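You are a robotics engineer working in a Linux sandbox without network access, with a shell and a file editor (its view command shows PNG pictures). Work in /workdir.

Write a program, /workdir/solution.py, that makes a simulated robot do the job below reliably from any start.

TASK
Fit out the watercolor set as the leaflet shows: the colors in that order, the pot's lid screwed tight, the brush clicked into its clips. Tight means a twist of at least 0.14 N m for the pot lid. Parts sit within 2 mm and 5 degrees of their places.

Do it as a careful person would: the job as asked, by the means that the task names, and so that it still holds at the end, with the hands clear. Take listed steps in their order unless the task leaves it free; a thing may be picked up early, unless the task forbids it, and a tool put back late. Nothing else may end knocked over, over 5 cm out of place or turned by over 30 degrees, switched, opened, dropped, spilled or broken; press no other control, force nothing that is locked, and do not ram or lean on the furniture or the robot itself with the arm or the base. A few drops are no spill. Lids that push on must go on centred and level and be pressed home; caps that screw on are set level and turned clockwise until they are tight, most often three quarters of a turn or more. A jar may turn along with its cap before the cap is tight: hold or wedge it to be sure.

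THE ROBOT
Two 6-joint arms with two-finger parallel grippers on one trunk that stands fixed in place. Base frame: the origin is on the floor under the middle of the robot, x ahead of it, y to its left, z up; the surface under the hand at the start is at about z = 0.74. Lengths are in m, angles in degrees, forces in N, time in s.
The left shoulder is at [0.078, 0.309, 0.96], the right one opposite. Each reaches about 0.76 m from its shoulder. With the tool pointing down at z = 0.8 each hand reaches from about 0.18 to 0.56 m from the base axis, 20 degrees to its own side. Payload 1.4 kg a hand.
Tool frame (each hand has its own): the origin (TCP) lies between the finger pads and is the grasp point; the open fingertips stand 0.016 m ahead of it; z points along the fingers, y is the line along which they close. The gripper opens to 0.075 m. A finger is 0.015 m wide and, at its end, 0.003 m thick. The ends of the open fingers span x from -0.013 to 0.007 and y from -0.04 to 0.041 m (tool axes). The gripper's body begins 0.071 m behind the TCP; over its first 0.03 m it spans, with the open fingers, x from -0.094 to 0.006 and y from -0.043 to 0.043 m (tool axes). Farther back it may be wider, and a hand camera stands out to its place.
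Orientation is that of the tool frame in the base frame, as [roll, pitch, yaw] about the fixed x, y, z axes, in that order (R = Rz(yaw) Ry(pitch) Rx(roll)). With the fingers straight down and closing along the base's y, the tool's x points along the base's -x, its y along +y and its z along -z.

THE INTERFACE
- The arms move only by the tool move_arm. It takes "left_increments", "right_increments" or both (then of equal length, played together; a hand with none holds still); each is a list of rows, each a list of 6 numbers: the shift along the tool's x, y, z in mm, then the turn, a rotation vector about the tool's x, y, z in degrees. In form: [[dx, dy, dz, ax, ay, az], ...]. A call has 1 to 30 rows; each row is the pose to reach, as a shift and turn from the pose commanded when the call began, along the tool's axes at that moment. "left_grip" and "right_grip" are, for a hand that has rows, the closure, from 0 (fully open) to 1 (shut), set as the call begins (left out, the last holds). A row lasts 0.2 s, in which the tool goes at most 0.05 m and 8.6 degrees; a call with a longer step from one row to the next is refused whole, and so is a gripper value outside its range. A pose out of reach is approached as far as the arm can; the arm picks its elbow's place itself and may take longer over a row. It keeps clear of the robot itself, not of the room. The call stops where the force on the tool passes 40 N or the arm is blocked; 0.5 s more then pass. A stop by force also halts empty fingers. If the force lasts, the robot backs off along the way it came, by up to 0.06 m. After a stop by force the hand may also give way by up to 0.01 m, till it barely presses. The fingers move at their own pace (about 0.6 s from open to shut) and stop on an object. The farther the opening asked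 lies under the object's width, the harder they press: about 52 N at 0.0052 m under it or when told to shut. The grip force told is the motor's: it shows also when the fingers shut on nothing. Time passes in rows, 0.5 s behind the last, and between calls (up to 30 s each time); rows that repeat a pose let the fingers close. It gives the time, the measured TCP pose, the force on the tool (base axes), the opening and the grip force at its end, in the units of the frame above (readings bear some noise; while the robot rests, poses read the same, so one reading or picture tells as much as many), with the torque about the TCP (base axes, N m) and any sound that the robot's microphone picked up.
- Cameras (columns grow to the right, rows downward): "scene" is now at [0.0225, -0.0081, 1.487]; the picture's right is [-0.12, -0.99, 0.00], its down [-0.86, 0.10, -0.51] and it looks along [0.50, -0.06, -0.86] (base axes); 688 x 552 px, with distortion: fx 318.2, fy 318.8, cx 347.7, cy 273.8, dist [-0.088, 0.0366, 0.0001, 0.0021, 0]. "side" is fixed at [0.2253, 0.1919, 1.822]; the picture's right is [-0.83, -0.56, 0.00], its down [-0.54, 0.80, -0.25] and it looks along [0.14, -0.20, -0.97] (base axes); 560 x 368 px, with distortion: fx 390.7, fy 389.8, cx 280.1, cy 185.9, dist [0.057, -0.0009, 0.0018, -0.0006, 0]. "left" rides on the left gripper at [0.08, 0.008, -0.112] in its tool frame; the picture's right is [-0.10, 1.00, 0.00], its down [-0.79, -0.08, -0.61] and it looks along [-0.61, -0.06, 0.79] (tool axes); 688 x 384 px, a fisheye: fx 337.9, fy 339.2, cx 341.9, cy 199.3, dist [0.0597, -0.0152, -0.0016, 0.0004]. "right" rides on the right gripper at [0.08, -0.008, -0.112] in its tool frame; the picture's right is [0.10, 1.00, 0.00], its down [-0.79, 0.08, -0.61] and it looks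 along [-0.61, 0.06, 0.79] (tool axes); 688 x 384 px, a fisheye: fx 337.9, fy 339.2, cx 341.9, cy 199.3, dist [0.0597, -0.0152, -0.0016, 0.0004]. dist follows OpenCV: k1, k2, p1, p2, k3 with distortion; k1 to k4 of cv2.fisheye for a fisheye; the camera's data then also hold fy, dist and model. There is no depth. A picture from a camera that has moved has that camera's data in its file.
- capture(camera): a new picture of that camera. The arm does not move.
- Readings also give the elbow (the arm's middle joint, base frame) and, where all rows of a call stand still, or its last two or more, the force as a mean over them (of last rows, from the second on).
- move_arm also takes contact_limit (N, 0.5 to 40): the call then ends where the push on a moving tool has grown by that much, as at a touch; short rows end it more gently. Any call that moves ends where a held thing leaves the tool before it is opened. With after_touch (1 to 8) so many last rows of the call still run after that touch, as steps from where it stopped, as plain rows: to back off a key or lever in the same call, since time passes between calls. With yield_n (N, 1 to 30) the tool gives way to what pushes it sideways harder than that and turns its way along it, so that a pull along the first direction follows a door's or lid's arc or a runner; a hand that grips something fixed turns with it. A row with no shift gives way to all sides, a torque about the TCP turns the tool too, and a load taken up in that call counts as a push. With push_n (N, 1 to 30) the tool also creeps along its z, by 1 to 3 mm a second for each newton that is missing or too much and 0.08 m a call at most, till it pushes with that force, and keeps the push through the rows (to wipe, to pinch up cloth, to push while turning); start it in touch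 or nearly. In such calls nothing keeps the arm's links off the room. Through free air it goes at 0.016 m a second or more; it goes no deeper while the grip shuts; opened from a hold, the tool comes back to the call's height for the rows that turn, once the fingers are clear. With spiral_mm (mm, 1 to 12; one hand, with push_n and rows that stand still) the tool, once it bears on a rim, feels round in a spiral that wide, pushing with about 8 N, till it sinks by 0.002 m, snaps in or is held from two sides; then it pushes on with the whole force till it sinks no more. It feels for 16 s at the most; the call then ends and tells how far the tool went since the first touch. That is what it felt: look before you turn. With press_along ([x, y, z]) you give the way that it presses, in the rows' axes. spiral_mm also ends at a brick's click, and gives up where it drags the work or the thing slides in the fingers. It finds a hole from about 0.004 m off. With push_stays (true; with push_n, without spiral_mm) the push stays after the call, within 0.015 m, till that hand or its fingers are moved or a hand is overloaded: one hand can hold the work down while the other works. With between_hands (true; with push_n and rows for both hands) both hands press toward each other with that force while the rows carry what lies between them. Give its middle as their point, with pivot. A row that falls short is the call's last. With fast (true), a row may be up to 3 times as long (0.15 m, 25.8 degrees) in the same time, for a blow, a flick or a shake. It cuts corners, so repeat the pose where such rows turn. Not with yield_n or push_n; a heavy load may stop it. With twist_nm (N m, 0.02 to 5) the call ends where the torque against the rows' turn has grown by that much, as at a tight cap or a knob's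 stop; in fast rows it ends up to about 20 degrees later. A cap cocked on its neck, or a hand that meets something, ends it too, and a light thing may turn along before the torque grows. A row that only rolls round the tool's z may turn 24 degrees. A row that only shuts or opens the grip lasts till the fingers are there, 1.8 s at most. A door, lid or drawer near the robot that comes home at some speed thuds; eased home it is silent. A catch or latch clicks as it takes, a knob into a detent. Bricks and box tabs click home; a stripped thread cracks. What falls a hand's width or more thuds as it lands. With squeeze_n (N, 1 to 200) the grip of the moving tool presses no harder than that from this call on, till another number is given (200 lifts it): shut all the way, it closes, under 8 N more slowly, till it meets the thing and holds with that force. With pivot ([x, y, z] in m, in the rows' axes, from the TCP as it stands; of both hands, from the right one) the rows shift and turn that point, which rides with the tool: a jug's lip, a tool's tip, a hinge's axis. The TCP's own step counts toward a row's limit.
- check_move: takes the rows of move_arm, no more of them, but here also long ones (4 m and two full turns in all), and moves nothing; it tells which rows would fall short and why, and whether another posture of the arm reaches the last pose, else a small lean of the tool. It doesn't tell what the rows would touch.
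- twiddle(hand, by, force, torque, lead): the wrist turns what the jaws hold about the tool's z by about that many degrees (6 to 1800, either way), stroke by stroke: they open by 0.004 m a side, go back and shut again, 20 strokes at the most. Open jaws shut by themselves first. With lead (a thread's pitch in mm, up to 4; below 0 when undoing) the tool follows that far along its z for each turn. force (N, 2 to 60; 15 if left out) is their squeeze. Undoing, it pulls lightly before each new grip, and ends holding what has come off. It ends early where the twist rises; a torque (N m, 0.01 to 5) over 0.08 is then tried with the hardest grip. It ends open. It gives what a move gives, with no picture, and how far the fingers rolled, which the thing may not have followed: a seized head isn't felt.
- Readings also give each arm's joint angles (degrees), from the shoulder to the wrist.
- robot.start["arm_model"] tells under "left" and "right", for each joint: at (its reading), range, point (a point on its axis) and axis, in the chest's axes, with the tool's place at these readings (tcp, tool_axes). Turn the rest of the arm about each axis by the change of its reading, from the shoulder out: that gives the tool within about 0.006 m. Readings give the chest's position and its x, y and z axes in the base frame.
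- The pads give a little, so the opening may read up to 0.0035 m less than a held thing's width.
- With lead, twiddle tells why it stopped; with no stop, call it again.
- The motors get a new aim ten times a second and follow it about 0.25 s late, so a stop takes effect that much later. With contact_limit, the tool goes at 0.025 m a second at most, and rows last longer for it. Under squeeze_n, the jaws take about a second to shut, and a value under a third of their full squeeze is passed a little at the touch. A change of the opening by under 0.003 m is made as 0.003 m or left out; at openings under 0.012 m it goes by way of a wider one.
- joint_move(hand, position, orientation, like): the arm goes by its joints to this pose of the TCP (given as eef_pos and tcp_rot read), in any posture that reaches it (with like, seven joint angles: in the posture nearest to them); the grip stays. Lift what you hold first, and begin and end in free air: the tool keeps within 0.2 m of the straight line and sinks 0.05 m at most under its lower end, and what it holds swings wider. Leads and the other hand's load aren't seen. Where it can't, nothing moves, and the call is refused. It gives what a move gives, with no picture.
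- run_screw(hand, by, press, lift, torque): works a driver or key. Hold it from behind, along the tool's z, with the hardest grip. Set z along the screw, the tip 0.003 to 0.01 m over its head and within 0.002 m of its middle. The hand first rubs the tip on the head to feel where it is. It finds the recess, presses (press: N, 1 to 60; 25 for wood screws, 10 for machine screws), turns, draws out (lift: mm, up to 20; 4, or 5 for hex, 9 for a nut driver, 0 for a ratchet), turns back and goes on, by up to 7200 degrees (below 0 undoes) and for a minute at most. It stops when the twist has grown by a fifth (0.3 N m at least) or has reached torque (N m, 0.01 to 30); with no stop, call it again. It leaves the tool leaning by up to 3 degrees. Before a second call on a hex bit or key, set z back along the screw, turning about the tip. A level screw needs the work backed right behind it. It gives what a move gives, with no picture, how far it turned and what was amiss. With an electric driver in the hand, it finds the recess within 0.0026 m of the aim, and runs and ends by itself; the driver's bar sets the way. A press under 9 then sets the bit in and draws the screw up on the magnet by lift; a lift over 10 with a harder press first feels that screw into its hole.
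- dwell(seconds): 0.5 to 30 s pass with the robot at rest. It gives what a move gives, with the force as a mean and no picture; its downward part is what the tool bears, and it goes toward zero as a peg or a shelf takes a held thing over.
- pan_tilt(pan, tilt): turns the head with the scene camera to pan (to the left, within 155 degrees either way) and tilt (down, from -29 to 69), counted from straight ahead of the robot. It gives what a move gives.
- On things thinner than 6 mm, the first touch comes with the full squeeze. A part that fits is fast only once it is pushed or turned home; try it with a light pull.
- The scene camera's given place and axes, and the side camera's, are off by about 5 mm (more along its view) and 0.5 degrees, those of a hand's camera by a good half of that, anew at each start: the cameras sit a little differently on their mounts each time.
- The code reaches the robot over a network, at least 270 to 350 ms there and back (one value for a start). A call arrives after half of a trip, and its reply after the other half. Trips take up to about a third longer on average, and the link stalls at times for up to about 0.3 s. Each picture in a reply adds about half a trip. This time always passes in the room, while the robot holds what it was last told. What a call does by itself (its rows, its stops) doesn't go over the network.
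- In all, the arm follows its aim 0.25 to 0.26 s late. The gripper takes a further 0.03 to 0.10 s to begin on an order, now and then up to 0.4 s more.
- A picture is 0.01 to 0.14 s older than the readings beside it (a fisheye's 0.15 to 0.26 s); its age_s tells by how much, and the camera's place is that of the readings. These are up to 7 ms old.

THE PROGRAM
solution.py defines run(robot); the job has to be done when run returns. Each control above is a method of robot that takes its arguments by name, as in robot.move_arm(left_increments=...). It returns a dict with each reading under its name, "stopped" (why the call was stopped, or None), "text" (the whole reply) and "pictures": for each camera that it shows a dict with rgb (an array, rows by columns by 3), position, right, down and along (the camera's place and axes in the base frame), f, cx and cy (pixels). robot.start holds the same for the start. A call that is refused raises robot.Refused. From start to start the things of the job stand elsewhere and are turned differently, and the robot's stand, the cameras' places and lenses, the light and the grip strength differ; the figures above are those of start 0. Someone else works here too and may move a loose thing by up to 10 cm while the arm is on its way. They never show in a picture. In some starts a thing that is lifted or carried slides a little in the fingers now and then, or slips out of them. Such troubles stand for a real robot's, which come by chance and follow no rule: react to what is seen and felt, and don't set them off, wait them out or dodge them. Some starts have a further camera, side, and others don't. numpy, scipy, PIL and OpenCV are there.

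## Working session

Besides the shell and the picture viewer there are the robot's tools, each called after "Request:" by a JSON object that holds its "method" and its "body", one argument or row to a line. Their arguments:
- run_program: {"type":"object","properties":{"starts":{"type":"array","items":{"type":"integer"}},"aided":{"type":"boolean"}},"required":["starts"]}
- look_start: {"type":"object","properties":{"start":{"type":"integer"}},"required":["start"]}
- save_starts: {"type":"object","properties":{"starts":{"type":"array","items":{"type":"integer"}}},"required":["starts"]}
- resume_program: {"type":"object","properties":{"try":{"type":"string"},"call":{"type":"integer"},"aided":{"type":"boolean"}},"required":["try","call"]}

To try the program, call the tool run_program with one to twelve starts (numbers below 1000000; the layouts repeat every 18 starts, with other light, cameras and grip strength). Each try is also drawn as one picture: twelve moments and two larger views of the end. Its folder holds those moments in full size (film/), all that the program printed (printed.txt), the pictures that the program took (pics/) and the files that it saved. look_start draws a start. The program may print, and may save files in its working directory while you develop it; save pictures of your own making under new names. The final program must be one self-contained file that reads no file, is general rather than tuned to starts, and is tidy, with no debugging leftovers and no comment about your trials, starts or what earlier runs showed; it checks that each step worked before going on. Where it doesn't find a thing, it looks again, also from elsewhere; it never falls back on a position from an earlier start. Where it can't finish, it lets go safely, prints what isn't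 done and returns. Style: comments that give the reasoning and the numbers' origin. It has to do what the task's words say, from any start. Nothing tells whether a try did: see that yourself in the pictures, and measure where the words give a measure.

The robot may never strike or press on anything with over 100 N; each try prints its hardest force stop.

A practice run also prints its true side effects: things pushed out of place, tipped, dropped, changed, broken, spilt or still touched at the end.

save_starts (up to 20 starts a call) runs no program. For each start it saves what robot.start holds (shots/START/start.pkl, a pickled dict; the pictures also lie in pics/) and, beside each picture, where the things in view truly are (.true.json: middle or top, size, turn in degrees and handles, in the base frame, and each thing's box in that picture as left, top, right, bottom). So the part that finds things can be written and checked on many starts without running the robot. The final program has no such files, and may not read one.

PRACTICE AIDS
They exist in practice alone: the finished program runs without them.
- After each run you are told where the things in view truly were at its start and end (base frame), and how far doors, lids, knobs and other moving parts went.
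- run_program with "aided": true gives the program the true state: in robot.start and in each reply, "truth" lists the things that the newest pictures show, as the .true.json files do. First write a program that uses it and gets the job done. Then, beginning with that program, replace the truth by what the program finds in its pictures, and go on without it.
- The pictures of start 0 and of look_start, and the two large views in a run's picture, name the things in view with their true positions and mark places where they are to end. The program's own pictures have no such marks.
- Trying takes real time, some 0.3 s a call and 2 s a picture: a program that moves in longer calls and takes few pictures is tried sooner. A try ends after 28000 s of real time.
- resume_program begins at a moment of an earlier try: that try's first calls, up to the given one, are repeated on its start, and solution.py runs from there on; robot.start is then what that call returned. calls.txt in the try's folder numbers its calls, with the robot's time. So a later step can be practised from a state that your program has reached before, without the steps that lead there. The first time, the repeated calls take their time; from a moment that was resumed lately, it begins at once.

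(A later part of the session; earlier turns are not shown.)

```bash
cd /workdir && cat src/p5_kin.py src/p6_arm.py src/p7_terrain.py
```

```text
# ----------------------------------------------------------------------------
# Kinematics: a turning base, three parallel hinges, a wrist yaw and a roll
# ----------------------------------------------------------------------------

class Kinematics:
    """The arm as its motors reckon it. Angles are radians; arrays of poses or angles are fine."""

    MIDDLE = rad([0, 0, 90, 0, 90, 0])      # upper arm upright, forearm and tool straight ahead

    def __init__(self, model, chest):
        moving = [0, 1, 3, 4, 5, 6]         # the third joint of the readings is a dummy
        at = rad(np.array(model["at"])[moving])
        self.low, self.high = rad(np.array(model["range"])[moving]).T
        points, axes = np.array(model["point"])[moving] + chest, unit(np.array(model["axis"])[moving])
        # Carry the joints to the middle posture, where the links' measures can be read off.
        T = np.eye(4)
        for i in range(6):
            point, axis = points[i].copy(), axes[i].copy()
            points[i], axes[i] = apply(T, point), T[:3, :3] @ axis
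            T = T @ about(point, from_twist(np.r_[0, 0, 0, axis * (self.MIDDLE[i] - at[i])]))
        tcp = apply(T, np.array(model["tcp"]) + chest)
        self.sign = np.sign([axes[0, 2], axes[1, 1], axes[2, 1], axes[3, 1], axes[4, 2], axes[5, 0]])
        self.foot = np.array([points[0, 0], points[1:5, 1].mean(), points[1, 2]])
        self.shoulder = points[1, 0] - points[0, 0]
        self.upper = points[2, 2] - points[1, 2]
        self.fore = (points[3] - points[2]) * [1, 0, 1]
        self.wrist = points[4, 0] - points[3, 0]
        self.tool = shift(tcp[0] - points[4, 0], 0, tcp[2] - points[5, 2]) @ ry(90)

    def frames(self, q):
        """The frames of the six joints, then of the tool."""
        a = np.moveaxis((np.asarray(q) - self.MIDDLE) * self.sign, -1, 0)
        links = (self.foot, (self.shoulder, 0, 0), (0, 0, self.upper), self.fore, (self.wrist, 0, 0), (0, 0, 0))
        T, out = np.eye(4), []
        for link, axis, angle in zip(links, (2, 1, 1, 1, 2, 0), a):
            T = T @ shift(link) @ turn(axis, angle)
            out.append(T)
        return out + [T @ self.tool]

    def forward(self, q):
        return self.frames(q)[-1]

    def jacobian(self, q):
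        F = self.frames(q)
        axes = np.array([T[:3, axis] for T, axis in zip(F, (2, 1, 1, 1, 2, 0))]) * self.sign[:, None]
        levers = F[-1][:3, 3] - np.array([T[:3, 3] for T in F[:6]])
        return np.vstack([np.cross(axes, levers).T, axes.T])

    def inverse(self, T):
        """Joint angles with the elbow up; NaN where the pose is out of reach."""
        W = T @ inv(self.tool)
        w = W[..., :3, 3] - self.foot
        base = np.arctan2(w[..., 1], w[..., 0])
        R = turn(2, -base) @ W
        pitch = np.arctan2(-R[..., 2, 0], R[..., 0, 0])
        yaw = np.arcsin(np.clip(R[..., 1, 0], -1, 1))
        R = turn(2, -yaw) @ turn(1, -pitch) @ R
        roll = np.arctan2(R[..., 2, 1], R[..., 1, 1])
        x = np.hypot(w[..., 0], w[..., 1]) - self.shoulder - self.wrist * np.cos(pitch)
        z = w[..., 2] + self.wrist * np.sin(pitch)
        fore, crank = np.linalg.norm(self.fore), np.arctan2(self.fore[0], self.fore[2])
        cosine = (x * x + z * z - self.upper ** 2 - fore ** 2) / (2 * self.upper * fore)
        bend = np.arccos(np.where(np.abs(cosine) <= 1, cosine, np.nan))
        lift = np.arctan2(x, z) - np.arctan2(fore * np.sin(bend), self.upper + fore * np.cos(bend))
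        elbow = bend - crank
        return np.stack([base, lift, elbow, pitch - lift - elbow, yaw, roll], -1) * self.sign + self.MIDDLE

    def room(self, q):
        """Degrees to the nearest end of a joint. Near the stretched elbow (14 degrees) small steps
        of the tool take great turns of the joints, so the elbow's end is put at 20 degrees."""
        low = np.maximum(self.low, rad([-95, -60, 20, -88, 12, -118]))
        high = np.minimum(self.high, rad([95, 118, 168, 88, 168, 118]))
        return np.nan_to_num(np.degrees(np.minimum(q - low, high - q).min(-1)), nan=-99.0)
# ----------------------------------------------------------------------------
# An arm: where it truly is, and how to get it somewhere in spite of soft joints
# ----------------------------------------------------------------------------

class Arm:
    """Poses given to an arm are true poses of the hand (the frame of its fingers) in the base frame.
    q is what the joints read, aim what they were last told."""

    # Measured on the joints, in degrees: how far they trail their aim through friction, how far the
    # link trails the motor through play, and how far it bends for each N m of its own weight.
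    FRICTION = rad([0.2, 0.85, 0.5, 0.55, 0.55, 0.42])
    PLAY = rad([0.15, 0.03, 0, 0, 0.06, 0.04])
    BENDING = rad([0, 0, 0, 0.5, 0.7, 0])
    # The joints' stiffness in N m a radian: the force readings over how far the joints trail.
    STIFFNESS = np.array([80, 80, 80, 20, 10, 10])
    # How far off the arm's foot, its joints' zeros and the fingers' seat may be.
    DOUBT = np.r_[sigmas((15, 10, 4), (0.3, 0.4, 1.0)), rad([0.5, 0.4, 0.5, 2.5, 2.5, 2.5]), sigmas((0.6, 0.5, 1.2), 0.15)]
    # Under its own weight the whole arm leans back and the shoulder gives.
    USUAL = np.r_[0, 0, -2 * MM, rad([0, -0.7, 0]), rad([0, 0.7, 0, 0, 0, 0]), -1.4 * MM, 0, -1.8 * MM, 0, 0, 0]

    def __init__(self, robot, name):
        self.robot, self.name, self.side = robot, name, SIDE[name]
        self.kin = Kinematics(robot.start["arm_model"][name], np.array(robot.start["chest position"]))
        # The camera's pose in the hand's frame, as the robot's data give it until the fingers are seen.
        u, _, v = np.linalg.svd([[-0.0977 * self.side, -0.787, -0.6092],
                                 [0.9952, -0.0772 * self.side, -0.0599 * self.side], [0, -0.6121, 0.7907]])
        self.lens = pose(u @ v, (0.08, 0.008 * self.side, -0.1123))
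        self.errors = self.USUAL
        self.way = np.zeros(6)      # the direction in which each joint last moved
        self.q = None
        self.note(robot.start)
        self.aim = self.q
        self.lag = np.array([self.FRICTION, self.FRICTION])     # as last seen, turning back and forth
        self.run = np.zeros(6)      # how far each joint has been driven since it last turned round
        self.green = np.zeros(3)    # the table's tones in its camera
        self.picture = None
        self.astray = False         # after a stop the robot picks an aim of its own

    # -- where the hand is

    def note(self, reply):
        R = Rotation.from_euler("xyz", reply[self.name + "_tcp_rot"], degrees=True).as_matrix()
        q = self.kin.inverse(pose(R, reply[self.name + "_eef_pos"]))
        if np.isnan(q).any():
            q = rad(np.delete(reply[self.name + "_joint angles"], 2))
        if self.q is not None:
            self.way = np.clip(self.way + (q - self.q) / rad(0.15), -1, 1)
        self.q, self.opening = q, reply[self.name + "_opening"]

    def flex(self, q, way, errors):
        """What the links' true angles have over the readings."""
        frames = self.kin.frames(q)
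        weight = apply(frames[-1], (-0.044, 0, -0.1))        # the gripper's kilogram
        torque = np.zeros(np.shape(q))
        for joint, axis in ((3, 1), (4, 2)):
            lever = weight - frames[joint][..., :3, 3] + 0.4 * (frames[4] - frames[joint])[..., :3, 3]
            torque[..., joint] = (np.cross(lever, -9.81 * UP) * frames[joint][..., :3, axis]).sum(-1)
        return errors[6:12] - self.PLAY * way + self.BENDING * torque * self.kin.sign

    def hand_at(self, q, way=0, errors=None):
        errors = self.errors if errors is None else errors
        foot = about(self.kin.foot, from_twist(errors[:6]))
        return foot @ self.kin.forward(q + self.flex(q, way, errors)) @ from_twist(errors[12:])

    @property
    def hand(self):
        return self.hand_at(self.q, self.way)

    def joints_for(self, hand):
        """The readings at which the hand is at a pose (or at each of many); NaN if out of reach."""
        foot = about(self.kin.foot, from_twist(self.errors[:6]))
        links = self.kin.inverse(inv(foot) @ hand @ inv(from_twist(self.errors[12:])))
        return links - self.flex(links - self.errors[6:12], 0, self.errors)

    def calibrate(self, sightings):
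        """Fits the errors to (readings, ways, camera's pose, its covariance) from several postures.
        Returns what is left of each, in standard deviations."""
        q, way, seen, spread = (np.array(column) for column in zip(*sightings))
        whiten = np.linalg.cholesky(inv(2 * spread + np.diag(sigmas(0.45, 0.1) ** 2)))

        def left_over(x):
            twists = [to_twist(T) for T in inv(seen) @ self.hand_at(q, way, self.USUAL + x * self.DOUBT) @ self.lens]
            return np.einsum("nij,ni->nj", whiten, twists)

        x = least_squares(lambda x: np.r_[left_over(x).ravel(), x], np.zeros(18), loss="soft_l1", f_scale=2).x
        self.errors = self.USUAL + x * self.DOUBT
        return np.sqrt((left_over(x) ** 2).mean(1))

    def look(self):
        """A picture from the hand's camera. It is up to 0.26 s old, so the arm must have come to rest."""
        self.picture = Picture(self.robot.capture(camera=self.name)["pictures"][self.name])
        self.picture.T, self.picture.green = self.hand @ self.lens, self.green
        self.picture.border[292:, 150:540] = 1
        return self.view(self.opening)

    def view(self, opening):
        """The last picture, with the fingers reckoned at an opening."""
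        picture = copy(self.picture)
        picture.robot = [(inv(self.lens) @ shift(0, side * opening / 2, 0), solid)
                         for side, solids in FINGER_SOLIDS.items() for solid in solids]
        return picture

    # -- moving

    def send(self, aims, opening=None, **options):
        """Plays joint aims as rows. Rows count from the last aim, so that is tracked here."""
        aims = np.array(aims)
        for part in np.array_split(aims, (len(aims) - 1) // 20 + 1):
            steps = inv(self.kin.forward(self.aim)) @ self.kin.forward(part)
            options[self.name + "_increments"] = [(to_twist(T) / sigmas(1, 1)).tolist() for T in steps]
            if opening is not None:
                options[self.name + "_grip"] = float(np.clip(1 - opening / 0.075, 0, 1))
            try:
                reply = self.robot.move_arm(**options)
            except self.robot.Refused as refusal:
                raise Trouble(str(refusal)) from None
            self.aim = part[-1]
            self.note(reply)
            self.reply = reply
            if reply["stopped"] or any("out of reach" in key for key in reply):
                note(self.name, "stopped:", reply["stopped"], [key for key in reply if "out of reach" in key])
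                self.aim, self.astray = self.q, True
                raise Trouble("the arm was stopped")
        return reply

    def rows(self, aims, pace=1.0):
        """Fills a path of joint aims out to rows of at most pace times 35 mm and 7 degrees, which
        start and end gently."""
        corners = np.vstack([self.aim, aims])
        places = np.linspace(0, len(corners) - 1, 12 * len(corners))
        fine = np.stack([np.interp(places, np.arange(len(corners)), column) for column in corners.T], 1)
        T = self.kin.forward(fine)
        steps = np.array([to_twist(step) for step in inv(T[:-1]) @ T[1:]])
        effort = np.maximum(np.linalg.norm(steps[:, :3], axis=1) / 0.035, np.linalg.norm(steps[:, 3:], axis=1) / rad(7))
        effort = np.r_[0, np.cumsum(np.maximum(effort, 1e-6))] / pace
        count = int(np.ceil(effort[-1] + 1.5))
        speed = np.minimum(1, 0.35 * np.minimum(np.arange(1, count + 1), np.arange(count, 0, -1)))
        speed = speed if speed.sum() >= effort[-1] else np.r_[speed[:count // 2], 1, speed[count // 2:]]
        marks = np.cumsum(speed) / speed.sum() * effort[-1]
        return np.stack([np.interp(marks, effort, column) for column in fine.T], 1)

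    def leads(self, path):
        """Aims that bring the joints along a path: each runs ahead by its friction."""
        aims, last, lead = [], self.q, self.aim - self.q
        self.run = np.zeros(6)
        for q in path:
            gap = np.where(np.abs(q - last) > rad(0.07), q - last, 0)
            self.run = np.where(gap * self.run < 0, 0, self.run) + gap
            lead = np.where(gap > 0, self.lag[1], np.where(gap < 0, -self.lag[0], lead))
            last = last + gap
            aims.append(last + lead)
        return np.array(aims)

    def learn(self, trust):
        """Notes, after a move through free air, how far the joints that had a run-up trail their aim."""
        for row, way in enumerate((-1, 1)):
            trail = np.clip(way * (self.aim - self.q), -self.FRICTION, 2.5 * self.FRICTION)
            self.lag[row] += trust * (way * self.run > rad(0.5)) * (trail - self.lag[row])

    def swing(self, path, pace=1.0, **options):
        """Along a path of joint angles, through free air."""
        path = np.array(path)
        rows = self.rows(np.vstack([path[:-1], self.leads(path)[-1]]), pace)
        self.send(np.vstack([rows, rows[-1]]), **options)
        self.learn(0.35)

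    def press(self, poses, force):
        """Through the poses, bearing down with a force: the aim lies beyond by what the joints give."""
        path = self.joints_for(np.array(poses))
        aims = [q + self.kin.jacobian(q).T @ np.r_[-force * UP, 0, 0, 0] / self.STIFFNESS for q in path]
        return self.send(self.rows(aims, 0.5))

    def glide(self, *poses, step=6 * MM, **options):
        """In straight lines through the poses, by about a step to a row."""
        line = [self.hand]
        for target in poses:
            twist = to_twist(inv(line[-1]) @ target)
            count = int(np.hypot(np.linalg.norm(twist[:3]), 0.05 * np.linalg.norm(twist[3:])) / step) + 1
            line += list(line[-1] @ from_twist(np.arange(1, count + 1)[:, None] / count * twist))
        path = self.joints_for(np.array(line[1:]))
        if (self.kin.room(path) < -4).any():
            raise Trouble("out of reach")
        # The path is that of the links, which trail the motors by the play.
        links = np.vstack([self.q - self.PLAY * self.way, path])
        ways = [self.way]
        for gap in np.diff(links, axis=0):
            ways.append(np.where(np.abs(gap) > rad(0.03), np.sign(gap), ways[-1]))
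        aims = self.leads(path + self.PLAY * ways[1:])
        return self.send(np.vstack([aims, aims[-1]]), **options)

    def settle(self, target, way, sideways, lengthways):
        """Comes to a pose from the direction `way`. The joints stick and then jump by half a degree, so a
        miss can't be made up from rest: the hand backs off and comes again, knowing how they trail."""
        for _ in range(4):
            self.glide(shift(way * 0.014) @ target, target, step=5 * MM)
            self.learn(0.9)
            miss = (self.hand - target)[:3, 3]
            note("settle", miss / MM)
            if np.linalg.norm(miss - way * (miss @ way)) < sideways and abs(miss @ way) < lengthways:
                break

    def grip(self, opening, **options):
        """Moves the fingers. Their jolt would set off a joint that still strains toward its aim, so
        first the aim is taken back to the middle of the band in which friction holds the joints."""
        self.send([self.q + (self.lag[1] - self.lag[0]) / 2])
        self.send([self.aim], opening, **options)

    def restart(self, q):
        """Goes to a posture by the robot's own joint move, which makes the aim known for certain."""
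        T = self.kin.forward(q)
        angles = Rotation.from_matrix(T[:3, :3]).as_euler("xyz", degrees=True)
        try:
            self.note(self.robot.joint_move(hand=self.name, position=T[:3, 3].tolist(), orientation=angles.tolist()))
        except self.robot.Refused as refusal:
            raise Trouble(str(refusal)) from None
        self.aim, self.astray = q, False
# ----------------------------------------------------------------------------
# What is in the way
# ----------------------------------------------------------------------------

TALLEST = 0.06      # the pot on a board, and 6 mm to spare


def hand_points(opening, side):
    """Points on the fingertips, and points on the rest of the gripper and its camera."""
    tips, body = [], []
    for z in (15.85, 13, 10, 6, 2, -3, -9, -16, -25, -37, -50, -62):
        back, thickness = (np.interp(-z, -FINGER[:, 0], FINGER[:, k]) for k in (1, 2))
        half = opening / MM / 2 + np.array([0, thickness])
        across = np.linspace(back, 7, 5 if z > -20 else 7)
        (tips if z > -20 else body).append(grid(across, np.r_[half, -half], [z]))
    body.append(grid(np.linspace(-94, 6, 7), np.linspace(-56, 56, 8), [-71, -101]))
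    body.append(grid([-80, -44, -8], [-36, 0, 36], [-135, -170]))
    body.append(np.array([88, 8 * side, -122]) + apply(ry(-37.7), grid(*[[-14, 0, 14]] * 3)))
    body.append(grid([20, 40, 60], [0], [-125]))
    return np.vstack(tips) * MM, np.vstack(body) * MM


class Terrain:
    """The height of whatever stands on each spot of the table."""

    CELL = 2 * MM
    XS, YS = np.arange(0.0, 1.0, CELL), np.arange(-0.8, 0.8, CELL)

    def __init__(self, heights=None):
        self.heights = np.full((len(self.XS), len(self.YS)), TABLE, np.float32) if heights is None else heights.copy()
        self.grown = {}

    def cells(self, points):
        return (points[..., :2] - (self.XS[0], self.YS[0])) / self.CELL

    def add(self, T, solids):
        for solid in solids:
            corners = apply(T, solid.corners)
            mask = np.zeros(self.heights.shape, np.uint8)
            cv2.fillConvexPoly(mask, cv2.convexHull(np.round(self.cells(corners)[:, ::-1] * 8).astype(np.int32)), 1, shift=3)
            self.heights[mask > 0] = np.maximum(self.heights[mask > 0], corners[:, 2].max())
        self.grown = {}
        return self

    def grown_by(self, margin):
        """The greatest height within margin of each cell."""
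        size = 2 * int(round(margin / self.CELL)) + 1
        if size not in self.grown:
            self.grown[size] = cv2.dilate(self.heights, cv2.getStructuringElement(cv2.MORPH_ELLIPSE, (size, size)))
        return self.grown[size]

    def under(self, points, margin):
        i, j = np.moveaxis(np.round(self.cells(np.nan_to_num(points))).astype(int), -1, 0)
        return self.grown_by(margin)[np.clip(i, 0, len(self.XS) - 1), np.clip(j, 0, len(self.YS) - 1)]

    def clearance(self, poses, points, margin):
        """How high the points, carried by each pose, stay over everything within margin."""
        placed = apply(poses, points)
        return (placed[..., 2] - self.under(placed, margin)).min(-1)


def furnishings(picture):
    """The leaflet, the wall and the shirts: large patches in the head's picture that are neither green
    nor wood. Seen from above and the front, each such patch covers the thing's foot."""
    terrain = Terrain()
    spots = grid(Terrain.XS, Terrain.YS, [TABLE])
    plan = tones(sample(picture.smooth, picture.project(spots))).reshape(len(Terrain.XS), -1, 3)
    plan = plan - np.median(plan[plan[..., 0] < np.percentile(plan[..., 0], 10)], 0)
    yellow = (plan[..., 0] > 0.15) & (plan[..., 1] > 0.5)
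    green = cv2.morphologyEx((plan[..., 0] < 0.07).astype(np.uint8), cv2.MORPH_OPEN, np.ones((15, 15), np.uint8))
    _, patches, stats, _ = cv2.connectedComponentsWithStats(green * (plan[..., 2] > -0.9))
    large = np.isin(patches, 1 + np.flatnonzero(stats[1:, cv2.CC_STAT_AREA] > 0.1 * stats[1:, cv2.CC_STAT_AREA].max()))
    top = cv2.fillConvexPoly(np.zeros_like(green), cv2.convexHull(cv2.findNonZero(large.astype(np.uint8))), 1)
    pale = (plan[..., 0] > 0.08) & (plan[..., 1] < 0.02) & (Terrain.XS[:, None] > 0.55) & (top > 0)
    for mask, height in ((yellow, 0.07), (pale, 0.35)):
        thick = cv2.morphologyEx(mask.astype(np.uint8), cv2.MORPH_OPEN, np.ones((3, 3), np.uint8))
        outlines, _ = cv2.findContours(thick, cv2.RETR_EXTERNAL, cv2.CHAIN_APPROX_SIMPLE)
        filled = cv2.drawContours(np.zeros_like(thick), outlines, -1, 1, -1)
        filled = cv2.morphologyEx(filled, cv2.MORPH_CLOSE, np.ones((9, 9), np.uint8))
        large = cv2.morphologyEx(filled, cv2.MORPH_OPEN, cv2.getStructuringElement(cv2.MORPH_ELLIPSE, (31, 31)))
        terrain.heights[large > 0] = TABLE + height
    return terrain


def clear_of_robot(poses, points):
    """How far the points stay from the robot's own platform, mast and shoulders."""
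    x, y, z = np.moveaxis(apply(poses, points), -1, 0)
    return np.min([np.maximum(x - 0.17, z - 0.86), np.hypot(x, y) - 0.09, np.hypot(x - 0.06, np.abs(y) - 0.3) - 0.07], 0).min(-1)


def route(arm, goal, terrain, load=None, height=12 * MM):
    """A path of joint angles from where the arm is to a pose, lifted as far as it takes to keep
    the hand and its load that height over everything on the way."""
    points = np.vstack([*hand_points(arm.opening, arm.side), *([] if load is None else [load])])
    ends = np.array([arm.hand, goal])
    allowed = np.minimum(terrain.clearance(ends, points, 8 * MM) - MM, height)
    # Things may have been moved since they were seen, so a long way leads over the tallest of them.
    floor = TABLE + TALLEST * (np.linalg.norm((ends[1] - ends[0])[:2, 3]) > 0.11)
    for lift in (0, 0.015, 0.03, 0.045, 0.06, 0.08, 0.1, 0.13, 0.17):
        level = ends[:, 2, 3].min() + lift
        over = shifts(np.maximum(level - ends[:, 2, 3], 0)[:, None] * UP) @ ends
        down = arm.joints_for(shifts(np.linspace(1, 0, 4)[:, None] * (over[1] - goal)[:3, 3]) @ goal)
        up = arm.joints_for(shifts(np.linspace(0, 1, 4)[:, None] * (over[0] - ends[0])[:3, 3]) @ ends[0])
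        across = up[-1] + np.linspace(0, 1, 40)[:, None] * (down[0] - up[-1])
        if np.isnan(across).any() or arm.kin.room(down).min() < -3:
            continue
        poses = arm.hand_at(across)
        if apply(poses, points)[..., 2].min() < floor:
            continue
        # Close to either end the hand may be as low as it is there.
        away = np.array([np.linalg.norm(apply(poses, points) - apply(T, points), axis=-1).max(-1) for T in over])
        needed = np.minimum(height, (allowed[:, None] + np.maximum(away - 4 * MM, 0)).min(0))
        if (terrain.clearance(poses, points, 8 * MM) >= needed).all() and clear_of_robot(poses, points).min() > -0.01:
            return np.vstack([up[1:], across[4:-1:5], down])
    raise Trouble("the %s arm has no way there" % arm.name)
```

```bash
cd /workdir && cat src/p7b_plan.py src/p8_bench.py
```

```text
# ----------------------------------------------------------------------------
# Choosing the arm, the grasp and the way
# ----------------------------------------------------------------------------

def approach(hand):
    """The way in which a hand comes to a part: from above, square to the line on which it closes."""
    return unit(UP - hand[..., :3, 1] * hand[..., 2, 1, None])


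def effort(arm, hands, opening, terrain, give=0.0):
    """How awkward each of many poses of the hand is, with these fingers; infinite if it can't be had.
    The fingertips may dip into the terrain by `give`."""
    cost = np.full(len(hands), np.inf)
    able = np.flatnonzero((hands[:, 2, 2] < -0.45) & (np.abs(hands[:, 2, 1]) < 0.65))
    room = np.min([arm.kin.room(arm.joints_for(shifts(approach(hands[able]) * height) @ hands[able]))
                   for height in (0, 0.04)], 0)
    able, room = able[room > 2], room[room > 2]
    hands = hands[able]
    tips, body = hand_points(opening, arm.side)
    lifted = raised(hands, give)
    free = (terrain.clearance(lifted, tips, 2 * MM) > 0.5 * MM) & (terrain.clearance(hands, body, 4 * MM) > 3 * MM)
    free &= clear_of_robot(hands, body) > 0.01
    cramped = (terrain.clearance(lifted, tips, 6 * MM) < 0.5 * MM) + 2.0 * (terrain.clearance(hands, body, 14 * MM) < 10 * MM)
    # The camera sees the fingertips' surroundings best from steeply above.
    grazing = angle_between(hands[:, :3, :3] @ (arm.lens[:3, 3] - (0, 0, 0.012)), UP)
    awkward = ((np.maximum(grazing - 30, 0) / 30) ** 2 + (angle_between(hands[:, :3, 2], -UP) / 45) ** 2
               + (hands[:, 2, 1] / 0.3) ** 2 + (np.maximum(15 - room, 0) / 8) ** 2 + cramped)
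    cost[able[free]] = awkward[free]
    return cost


def efforts(arms, part, grasps, poses, terrain, placing):
    """The effort for each arm, grasp, pose of the part and symmetry."""
    looks = (poses[:, None] @ part.symmetries).reshape(-1, 4, 4)
    costs = [[effort(arm, looks @ grasp.hand, grasp.loose if placing else grasp.wide, terrain, 2 * MM * placing)
              for grasp in grasps] for arm in arms]
    return np.reshape(costs, (len(arms), len(grasps), len(poses), -1))


class Transfer:
    """An arm takes a part, which lies at `start` as the grasp sees it, and sets it down at `end`.
    `last` tells whether that is the goal; `held` is the part's pose in the hand's frame."""

    def __init__(self, part, arm, grasp, start, end, last, cost):
        self.part, self.arm, self.grasp, self.start, self.end = part, arm, grasp, start, end
        self.last, self.cost = last, cost
        self.held = inv(grasp.hand)


NO_STOPS = np.zeros((0, 4, 4))


def first_transfer(arms, part, grasps, stops, goal, terrain):
    """The first transfer on the cheapest way from where the part lies to the goal, with up to three of
    the stops on the way for a new grasp. None if there is no way. Fitting a part in wants an easy
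    posture most, taking it less, and setting it down on the table least."""
    starts, ends = np.concatenate([part.T[None], stops]), np.concatenate([stops, goal[None]])
    taking = 0.6 * efforts(arms, part, grasps, starts, terrain, False)
    placing = efforts(arms, part, grasps, ends, terrain, True) + np.reshape([grasp.cost for grasp in grasps], (-1, 1, 1))
    placing[:, :, :-1] *= 0.3
    to_go = np.r_[np.full(len(stops), np.inf), 0]
    for _ in range(3):
        onward = (placing.min(-1) + to_go).min(-1)
        to_go[:-1] = 2.5 + (taking[:, :, 1:].min(-1) + onward[..., None]).min((0, 1))
    total = taking[:, :, :1].min(-1) + placing.min(-1) + to_go
    a, g, k = np.unravel_index(total.argmin(), total.shape)
    if np.isinf(total.min()):
        return None
    return Transfer(part, arms[a], grasps[g], part.T @ part.symmetries[taking[a, g, 0].argmin()],
                    ends[k] @ part.symmetries[placing[a, g, k].argmin()], k == len(stops), total.min())


def footprint(part):
    """Points that fill the part's bounding box, about 8 mm apart."""
    low, high = part.corners.min(0), part.corners.max(0)
    return grid(*[np.linspace(a, b, int((b - a) / (8 * MM)) + 2) for a, b in zip(low, high)])


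def free_places(part, ways, terrain, top, count):
    """Up to count poses in which the part lies in one of the ways on a flat, free spot of the table or
    of a board, 15 mm from anything else and from any edge. Those near the table's middle go first."""
    ways = ways @ shift(-part.middle)
    ways = shifts(-apply(ways, part.corners)[..., 2].min(1)[:, None] * UP) @ ways
    spots = grid(np.arange(0.24, 0.62, 0.025), np.arange(-0.35, 0.36, 0.025), [0])
    poses = (shifts(spots)[:, None] @ ways).reshape(-1, 4, 4)
    points = apply(poses, footprint(part))
    high = terrain.under(points, 15 * MM).max(1)
    low = -Terrain(-terrain.heights * top).under(points, 15 * MM).max(1)
    poses = (shifts(high[:, None] * UP) @ poses)[(high - low < MM) & (high < TABLE + 0.01)]
    far = np.linalg.norm(poses[:, :2, 3] - (0.38, 0), axis=1) + np.random.default_rng(0).uniform(0, 0.3, len(poses))
    return poses[np.argsort(far)[:count]]


def pulling(arm, part, terrain, top):
    """How to draw a part that lies too far off toward an arm with the shut fingertips on its top: how
    near that brings it, the hand's pose and the pull. None if the arm can't."""
    corners = apply(part.T, part.corners)
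    # A long part is drawn by its nearer end, so that it swings round to point at the arm.
    spots = apply(part.T, part.middle + np.outer((-1, 1), np.maximum(np.ptp(part.corners, axis=0) / 2 - 0.028, 0)))
    spot = np.r_[min(spots, key=lambda p: np.linalg.norm(p - arm.kin.foot))[:2], corners[:, 2].max()]
    yaw, pitch, roll = grid(heading(spot - arm.kin.foot) + np.arange(-30, 31, 10), np.arange(20, 69, 3), np.arange(-105, 106, 15)).T
    hands = hand_pose((0, 0, 0), yaw, pitch, roll)
    tips, body = hand_points(0, arm.side)
    placed = apply(hands, tips)
    hands[:, :3, 3] = spot - placed[np.arange(len(hands)), placed[..., 2].argmin(1)]
    hands = hands[(arm.kin.room(arm.joints_for(hands)) > 0) & (terrain.clearance(hands, body, 4 * MM) > 4 * MM)]
    edge = Terrain(np.where(top, terrain.heights, 1))
    best = None
    for way, length in grid(np.arange(0, 360, 15), (0.03, 0.05, 0.07, 0.1, 0.13)) if len(hands) else []:
        pull = rz(way)[:3, 0] * length
        left = max(np.linalg.norm((spot + pull - arm.kin.foot)[:2]), 0.57) + 0.1 * length
        steps = shifts(np.linspace(0.2, 1, 5)[:, None] * pull)
        if best is not None and left >= best[0]:
            continue
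        if edge.under(apply(steps @ part.T, footprint(part)), 4 * MM).max() > corners[:, 2].min() + 4 * MM:
            continue
        room = np.minimum(arm.kin.room(arm.joints_for(hands)), arm.kin.room(arm.joints_for(steps[-1] @ hands)))
        clear = np.min([terrain.clearance(step @ hands, body, 4 * MM) for step in np.r_[FLAT, steps]], 0)
        ease = np.minimum(room, (clear - 4 * MM) / MM)
        if ease.max() > 0:
            best = left, hands[ease.argmax()], pull
    return best
# ----------------------------------------------------------------------------
# The bench: what is known about the scene, and looking at it
# ----------------------------------------------------------------------------

class Bench:
    def __init__(self, robot):
        self.robot = robot
        self.arms = [Arm(robot, name) for name in SIDE]
        self.busy = None            # the arm that is out over the table
        self.block = None
        self.block_lost = False
        self.fixed = Terrain()
        self.top = None             # the cells of the table's top
        self.parts = []
        self.chance = np.random.default_rng(0)      # so that a second look differs from the first

    def terrain(self, without=None):
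        terrain = Terrain(self.fixed.heights).add(self.block, BLOCK.solids)
        for part in self.parts:
            if part is not without and part.T is not None:
                terrain.add(part.T, [CAKE_CORE] if part.seat is not None and part.shape is CAKE else part.shape.solids)
        return terrain

    def unexplored(self):
        """The terrain where the loose things may be anywhere."""
        return Terrain(np.maximum(self.fixed.heights, TABLE + TALLEST))

    def screens(self, without=None):
        """The solids of the parts, which hide edges from the camera."""
        return [(part.T, solid) for part in self.parts if part.T is not None and part is not without
                and np.linalg.norm(part.centre - self.block[:3, 3]) < 0.15 for solid in part.shape.solids]

    # -- getting about

    @staticmethod
    def rest_pose(arm):
        return hand_pose((0.22, 0.5 * arm.side, 0.97), 50 * arm.side)

    def travel(self, arm, goal, terrain, load=None, **options):
        """Brings an arm to a pose, once the other is out of its way."""
        if self.busy is not arm:
            self.park()
        self.busy = arm
        arm.swing(route(arm, goal, terrain, load), **options)

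    def reaches(self, arm, viewpoint, terrain):
        """Goes to one of several viewpoints, if there is a way to it."""
        try:
            self.travel(arm, viewpoint, terrain, opening=0.075)
        except Trouble:
            if arm.astray:
                raise
            return False
        return True

    def park(self):
        arm = self.busy
        if arm is not None:
            self.travel(arm, self.rest_pose(arm), self.unexplored() if self.top is None else self.terrain())
            arm.restart(arm.q)
            self.busy = None

    @staticmethod
    def airy(arm, poses, terrain, opening=0.075, margin=15 * MM):
        """Those of the poses that the arm can take with room to spare, and their joint angles."""
        poses = poses[arm.kin.room(arm.joints_for(poses)) > margin / (3 * MM)]
        points = np.vstack(hand_points(opening, arm.side))
        poses = poses[(terrain.clearance(poses, points, 1.6 * margin) > margin) & (clear_of_robot(poses, points) > 0.02)]
        return poses, arm.joints_for(poses)

    # -- looking

    def viewpoints(self, arm, target, terrain):
        """Poses from which the target shows clear of the fingers, and their joint angles."""
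        yaw, pitch, distance = grid(np.arange(-180, 180, 15), (-15, 0, 10, 20, 30, 40), (0.21, 0.25, 0.29, 0.33)).T
        poses = hand_pose((0, 0, 0), yaw, pitch)
        cameras = poses @ arm.lens
        sight = cameras[:, :3, :3] @ unit(np.array([0, -0.25, 1]))
        poses[:, :3, 3] = target - distance[:, None] * sight - cameras[:, :3, 3]
        return self.airy(arm, poses, terrain)

    def beside(self, arm, hand, part, opening, terrain):
        """A pose near the hand's and turned like it, from which the part shows at about 28 degrees to
        how it does from there. The two views tell its depth, and the arm's errors are alike in both."""
        steps = np.arange(-0.1, 0.101, 0.02)
        poses, _ = self.airy(arm, shifts(grid(steps, steps, (0.005, 0.025, 0.05))) @ hand, terrain, opening, 9 * MM)
        if not len(poses):
            return raised(hand, 0.01)
        view, corners = arm.view(opening), apply(part.T, part.corners)
        worth = np.array([view.worth(corners, T @ arm.lens).mean() for T in poses])
        parallax = angle_between((poses @ arm.lens)[:, :3, 3] - part.centre, (hand @ arm.lens)[:3, 3] - part.centre)
        return poses[np.argmax(worth * np.minimum(parallax, 28) - 30 * np.linalg.norm((poses - hand)[:, :3, 3], axis=1))]

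    def survey(self, arm, spots, count, earlier=()):
        """Pictures that together best show what the earlier ones leave unseen of the spots."""
        terrain, view = self.unexplored(), arm.view(0.075)
        x, y, z, yaw, pitch = grid(np.arange(0.22, 0.7, 0.045), np.arange(-0.15, 0.5, 0.05) * arm.side, (0.86, 0.92),
                                   np.arange(-150, 151, 30), (-20, 0, 20, 35)).T
        poses = shifts(np.c_[x, y, z]) @ hand_pose((0, 0, 0), yaw, pitch)
        poses, q = self.airy(arm, poses[self.chance.random(len(poses)) < 0.5], terrain)
        worth = np.array([view.worth(spots, T @ arm.lens) for T in poses])
        seen, chosen, pictures = sum(picture.worth(spots) for picture in earlier), [], []
        for _ in range(count):
            chosen.append(np.exp(-seen - worth).sum(1).argmin())
            seen = seen + worth[chosen[-1]]
            worth[np.linalg.norm(poses[:, :3, 3] - poses[chosen[-1], :3, 3], axis=1) < 0.05] = 0
        while chosen:
            nearest = min(chosen, key=lambda i: np.abs(q[i] - arm.q).max())
            chosen.remove(nearest)
            if self.reaches(arm, poses[nearest], terrain):
                pictures.append(arm.look())
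                show("survey", pictures[-1])
        return pictures

    def table_spots(self):
        spots = grid(np.arange(0.17, 0.76, 0.03), np.arange(-0.51, 0.52, 0.03), [TABLE])
        off = self.fixed if self.top is None else Terrain(np.where(self.top, TABLE, 1))
        return spots[off.under(spots, 0) < TABLE + 0.01]

    def survey_side(self, arm, earlier):
        spots = self.table_spots()
        return self.survey(arm, spots[spots[:, 1] * arm.side > -0.04], 7, earlier)

    def sight(self, picture, screens):
        """The block's pose as a hand's picture shows it."""
        fit = Fit(BLOCK, self.block, [picture], loosely(self.block, 4, 0.6), (10, 7, 5, 3, 2, 2), screens, STEADY)
        if fit.support < 0.55:
            fit = max(fit, block_in_view(picture, self.block, 5, screens), key=lambda f: f.support)
        off = to_twist(inv(self.block) @ fit.T) / sigmas(1, 1)
        note("sight %.2f/%d" % (fit.support, fit.seen), off)
        if fit.support < 0.4:
            show("noblock", picture, (BLOCK, fit.T, screens))
            self.block_lost = True
            raise Trouble("the block doesn't show where it was")
        if np.abs(off[[0, 1, 5]] / (4, 4, 1.2)).max() > 1:
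            self.block_is_at(fit.T)
        return fit.T

    def block_is_at(self, T):
        self.block, self.block_lost = shift(T[0, 3], T[1, 3], TABLE) @ rz(heading(T[:3, 0])), False
        for part in self.parts:
            if part.seat is not None:
                part.T = self.block @ part.seat

    # -- finding

    def find_block(self):
        """Looks for the block with the head's camera. Returns the picture that shows it."""
        self.park()
        for pan, tilt in ((0, 58), (-15, 50), (15, 50), (0, 66)):
            self.robot.pan_tilt(pan=pan, tilt=tilt)
            scene = Picture(self.robot.capture(camera="scene")["pictures"]["scene"])
            fit = block_in_scene(scene)
            if fit is not None:
                self.block_is_at(fit.T)
                return scene
        raise Trouble("the block is nowhere to be seen")

    def calibrate(self, arm):
        """Looks at the block from postures as unlike as can be, to learn where the hand truly is.
        Returns the pictures, or None if they don't agree."""
        terrain = self.unexplored()
        tried, sightings, pictures = [], [], []
        for _ in range(8):
            poses, q = self.viewpoints(arm, self.block[:3, 3], terrain)
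            if tried:
                i = np.linalg.norm((q[:, None] - tried) * (2, 2, 2, 2, 2, 1), axis=-1).min(1).argmax()
            else:
                i = np.abs(q - np.median(q, 0)).sum(1).argmin()
            tried.append(q[i])
            if not self.reaches(arm, poses[i], terrain):
                continue
            first, picture = arm.picture is None, arm.look()
            if first:
                arm.lens = lens_from_fingers(arm.lens, [(picture, arm.opening)])
            fit = block_in_view(picture, self.block, 4 if sightings else 8)
            if fit.support > 0.55 and fit.seen > 100:
                seen = inv(picture.T) @ fit.T
                sightings.append((arm.q, arm.way, self.block @ inv(seen), adjoint(seen) @ fit.spread @ adjoint(seen).T))
                left_over = arm.calibrate(sightings)
                picture.T = sightings[-1][2]
                pictures.append(picture)
        note("calibrated", arm.name, len(sightings), left_over if sightings else "")
        return pictures if len(sightings) >= 5 and np.sort(left_over)[-2] < 2.5 else None

    def explore(self):
        """Calibrates each arm and looks over its side of the table. Then finds the boards and the parts."""
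        for arm in self.arms:
            arm.restart(arm.joints_for(self.rest_pose(arm)))
        self.fixed = furnishings(self.find_block())
        pictures = []
        for arm in self.arms:
            own = self.calibrate(arm)
            if own is None:
                self.find_block()
                own = self.calibrate(arm)
            if own is None:
                raise Trouble("the %s hand's camera doesn't show the block" % arm.name)
            own += self.survey_side(arm, pictures + own)
            arm.green[:] = table_green(own)
            pictures += own
        plan = plan_view(pictures, TABLE + 8 * MM)
        self.top = table_top(plan) & (self.fixed.heights < TABLE + 0.01)
        for T, solids in boards_in(plan, self.top & (Terrain().add(self.block, BLOCK.solids).grown_by(8 * MM) < TABLE + MM)):
            self.fixed.add(T, solids)
        locate(self.parts, pictures, self.terrain(), self.top)

    def find(self, part):
        """Looks for a lost part: round where it was last, then all over the table."""
        if part.last_seen is not None:
            spots = self.table_spots()
            spots = spots[np.linalg.norm((spots - part.last_seen)[:, :2], axis=1) < 0.13]
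            arm = min(self.arms, key=lambda arm: np.linalg.norm(part.last_seen - arm.kin.foot) - 0.1 * (arm is self.busy))
            locate(self.parts, self.survey(arm, spots, 4), self.terrain(), self.top)
        if part.T is None:
            pictures = []
            for arm in sorted(self.arms, key=lambda arm: arm is not self.busy):
                pictures += self.survey_side(arm, pictures)
            for other in self.parts:
                other.T = None if other.seat is None else other.T
            locate(self.parts, pictures, self.terrain(), self.top)
        if part.T is None:
            part.last_seen = None
            raise Trouble("the %s is nowhere to be seen" % part.name)
```

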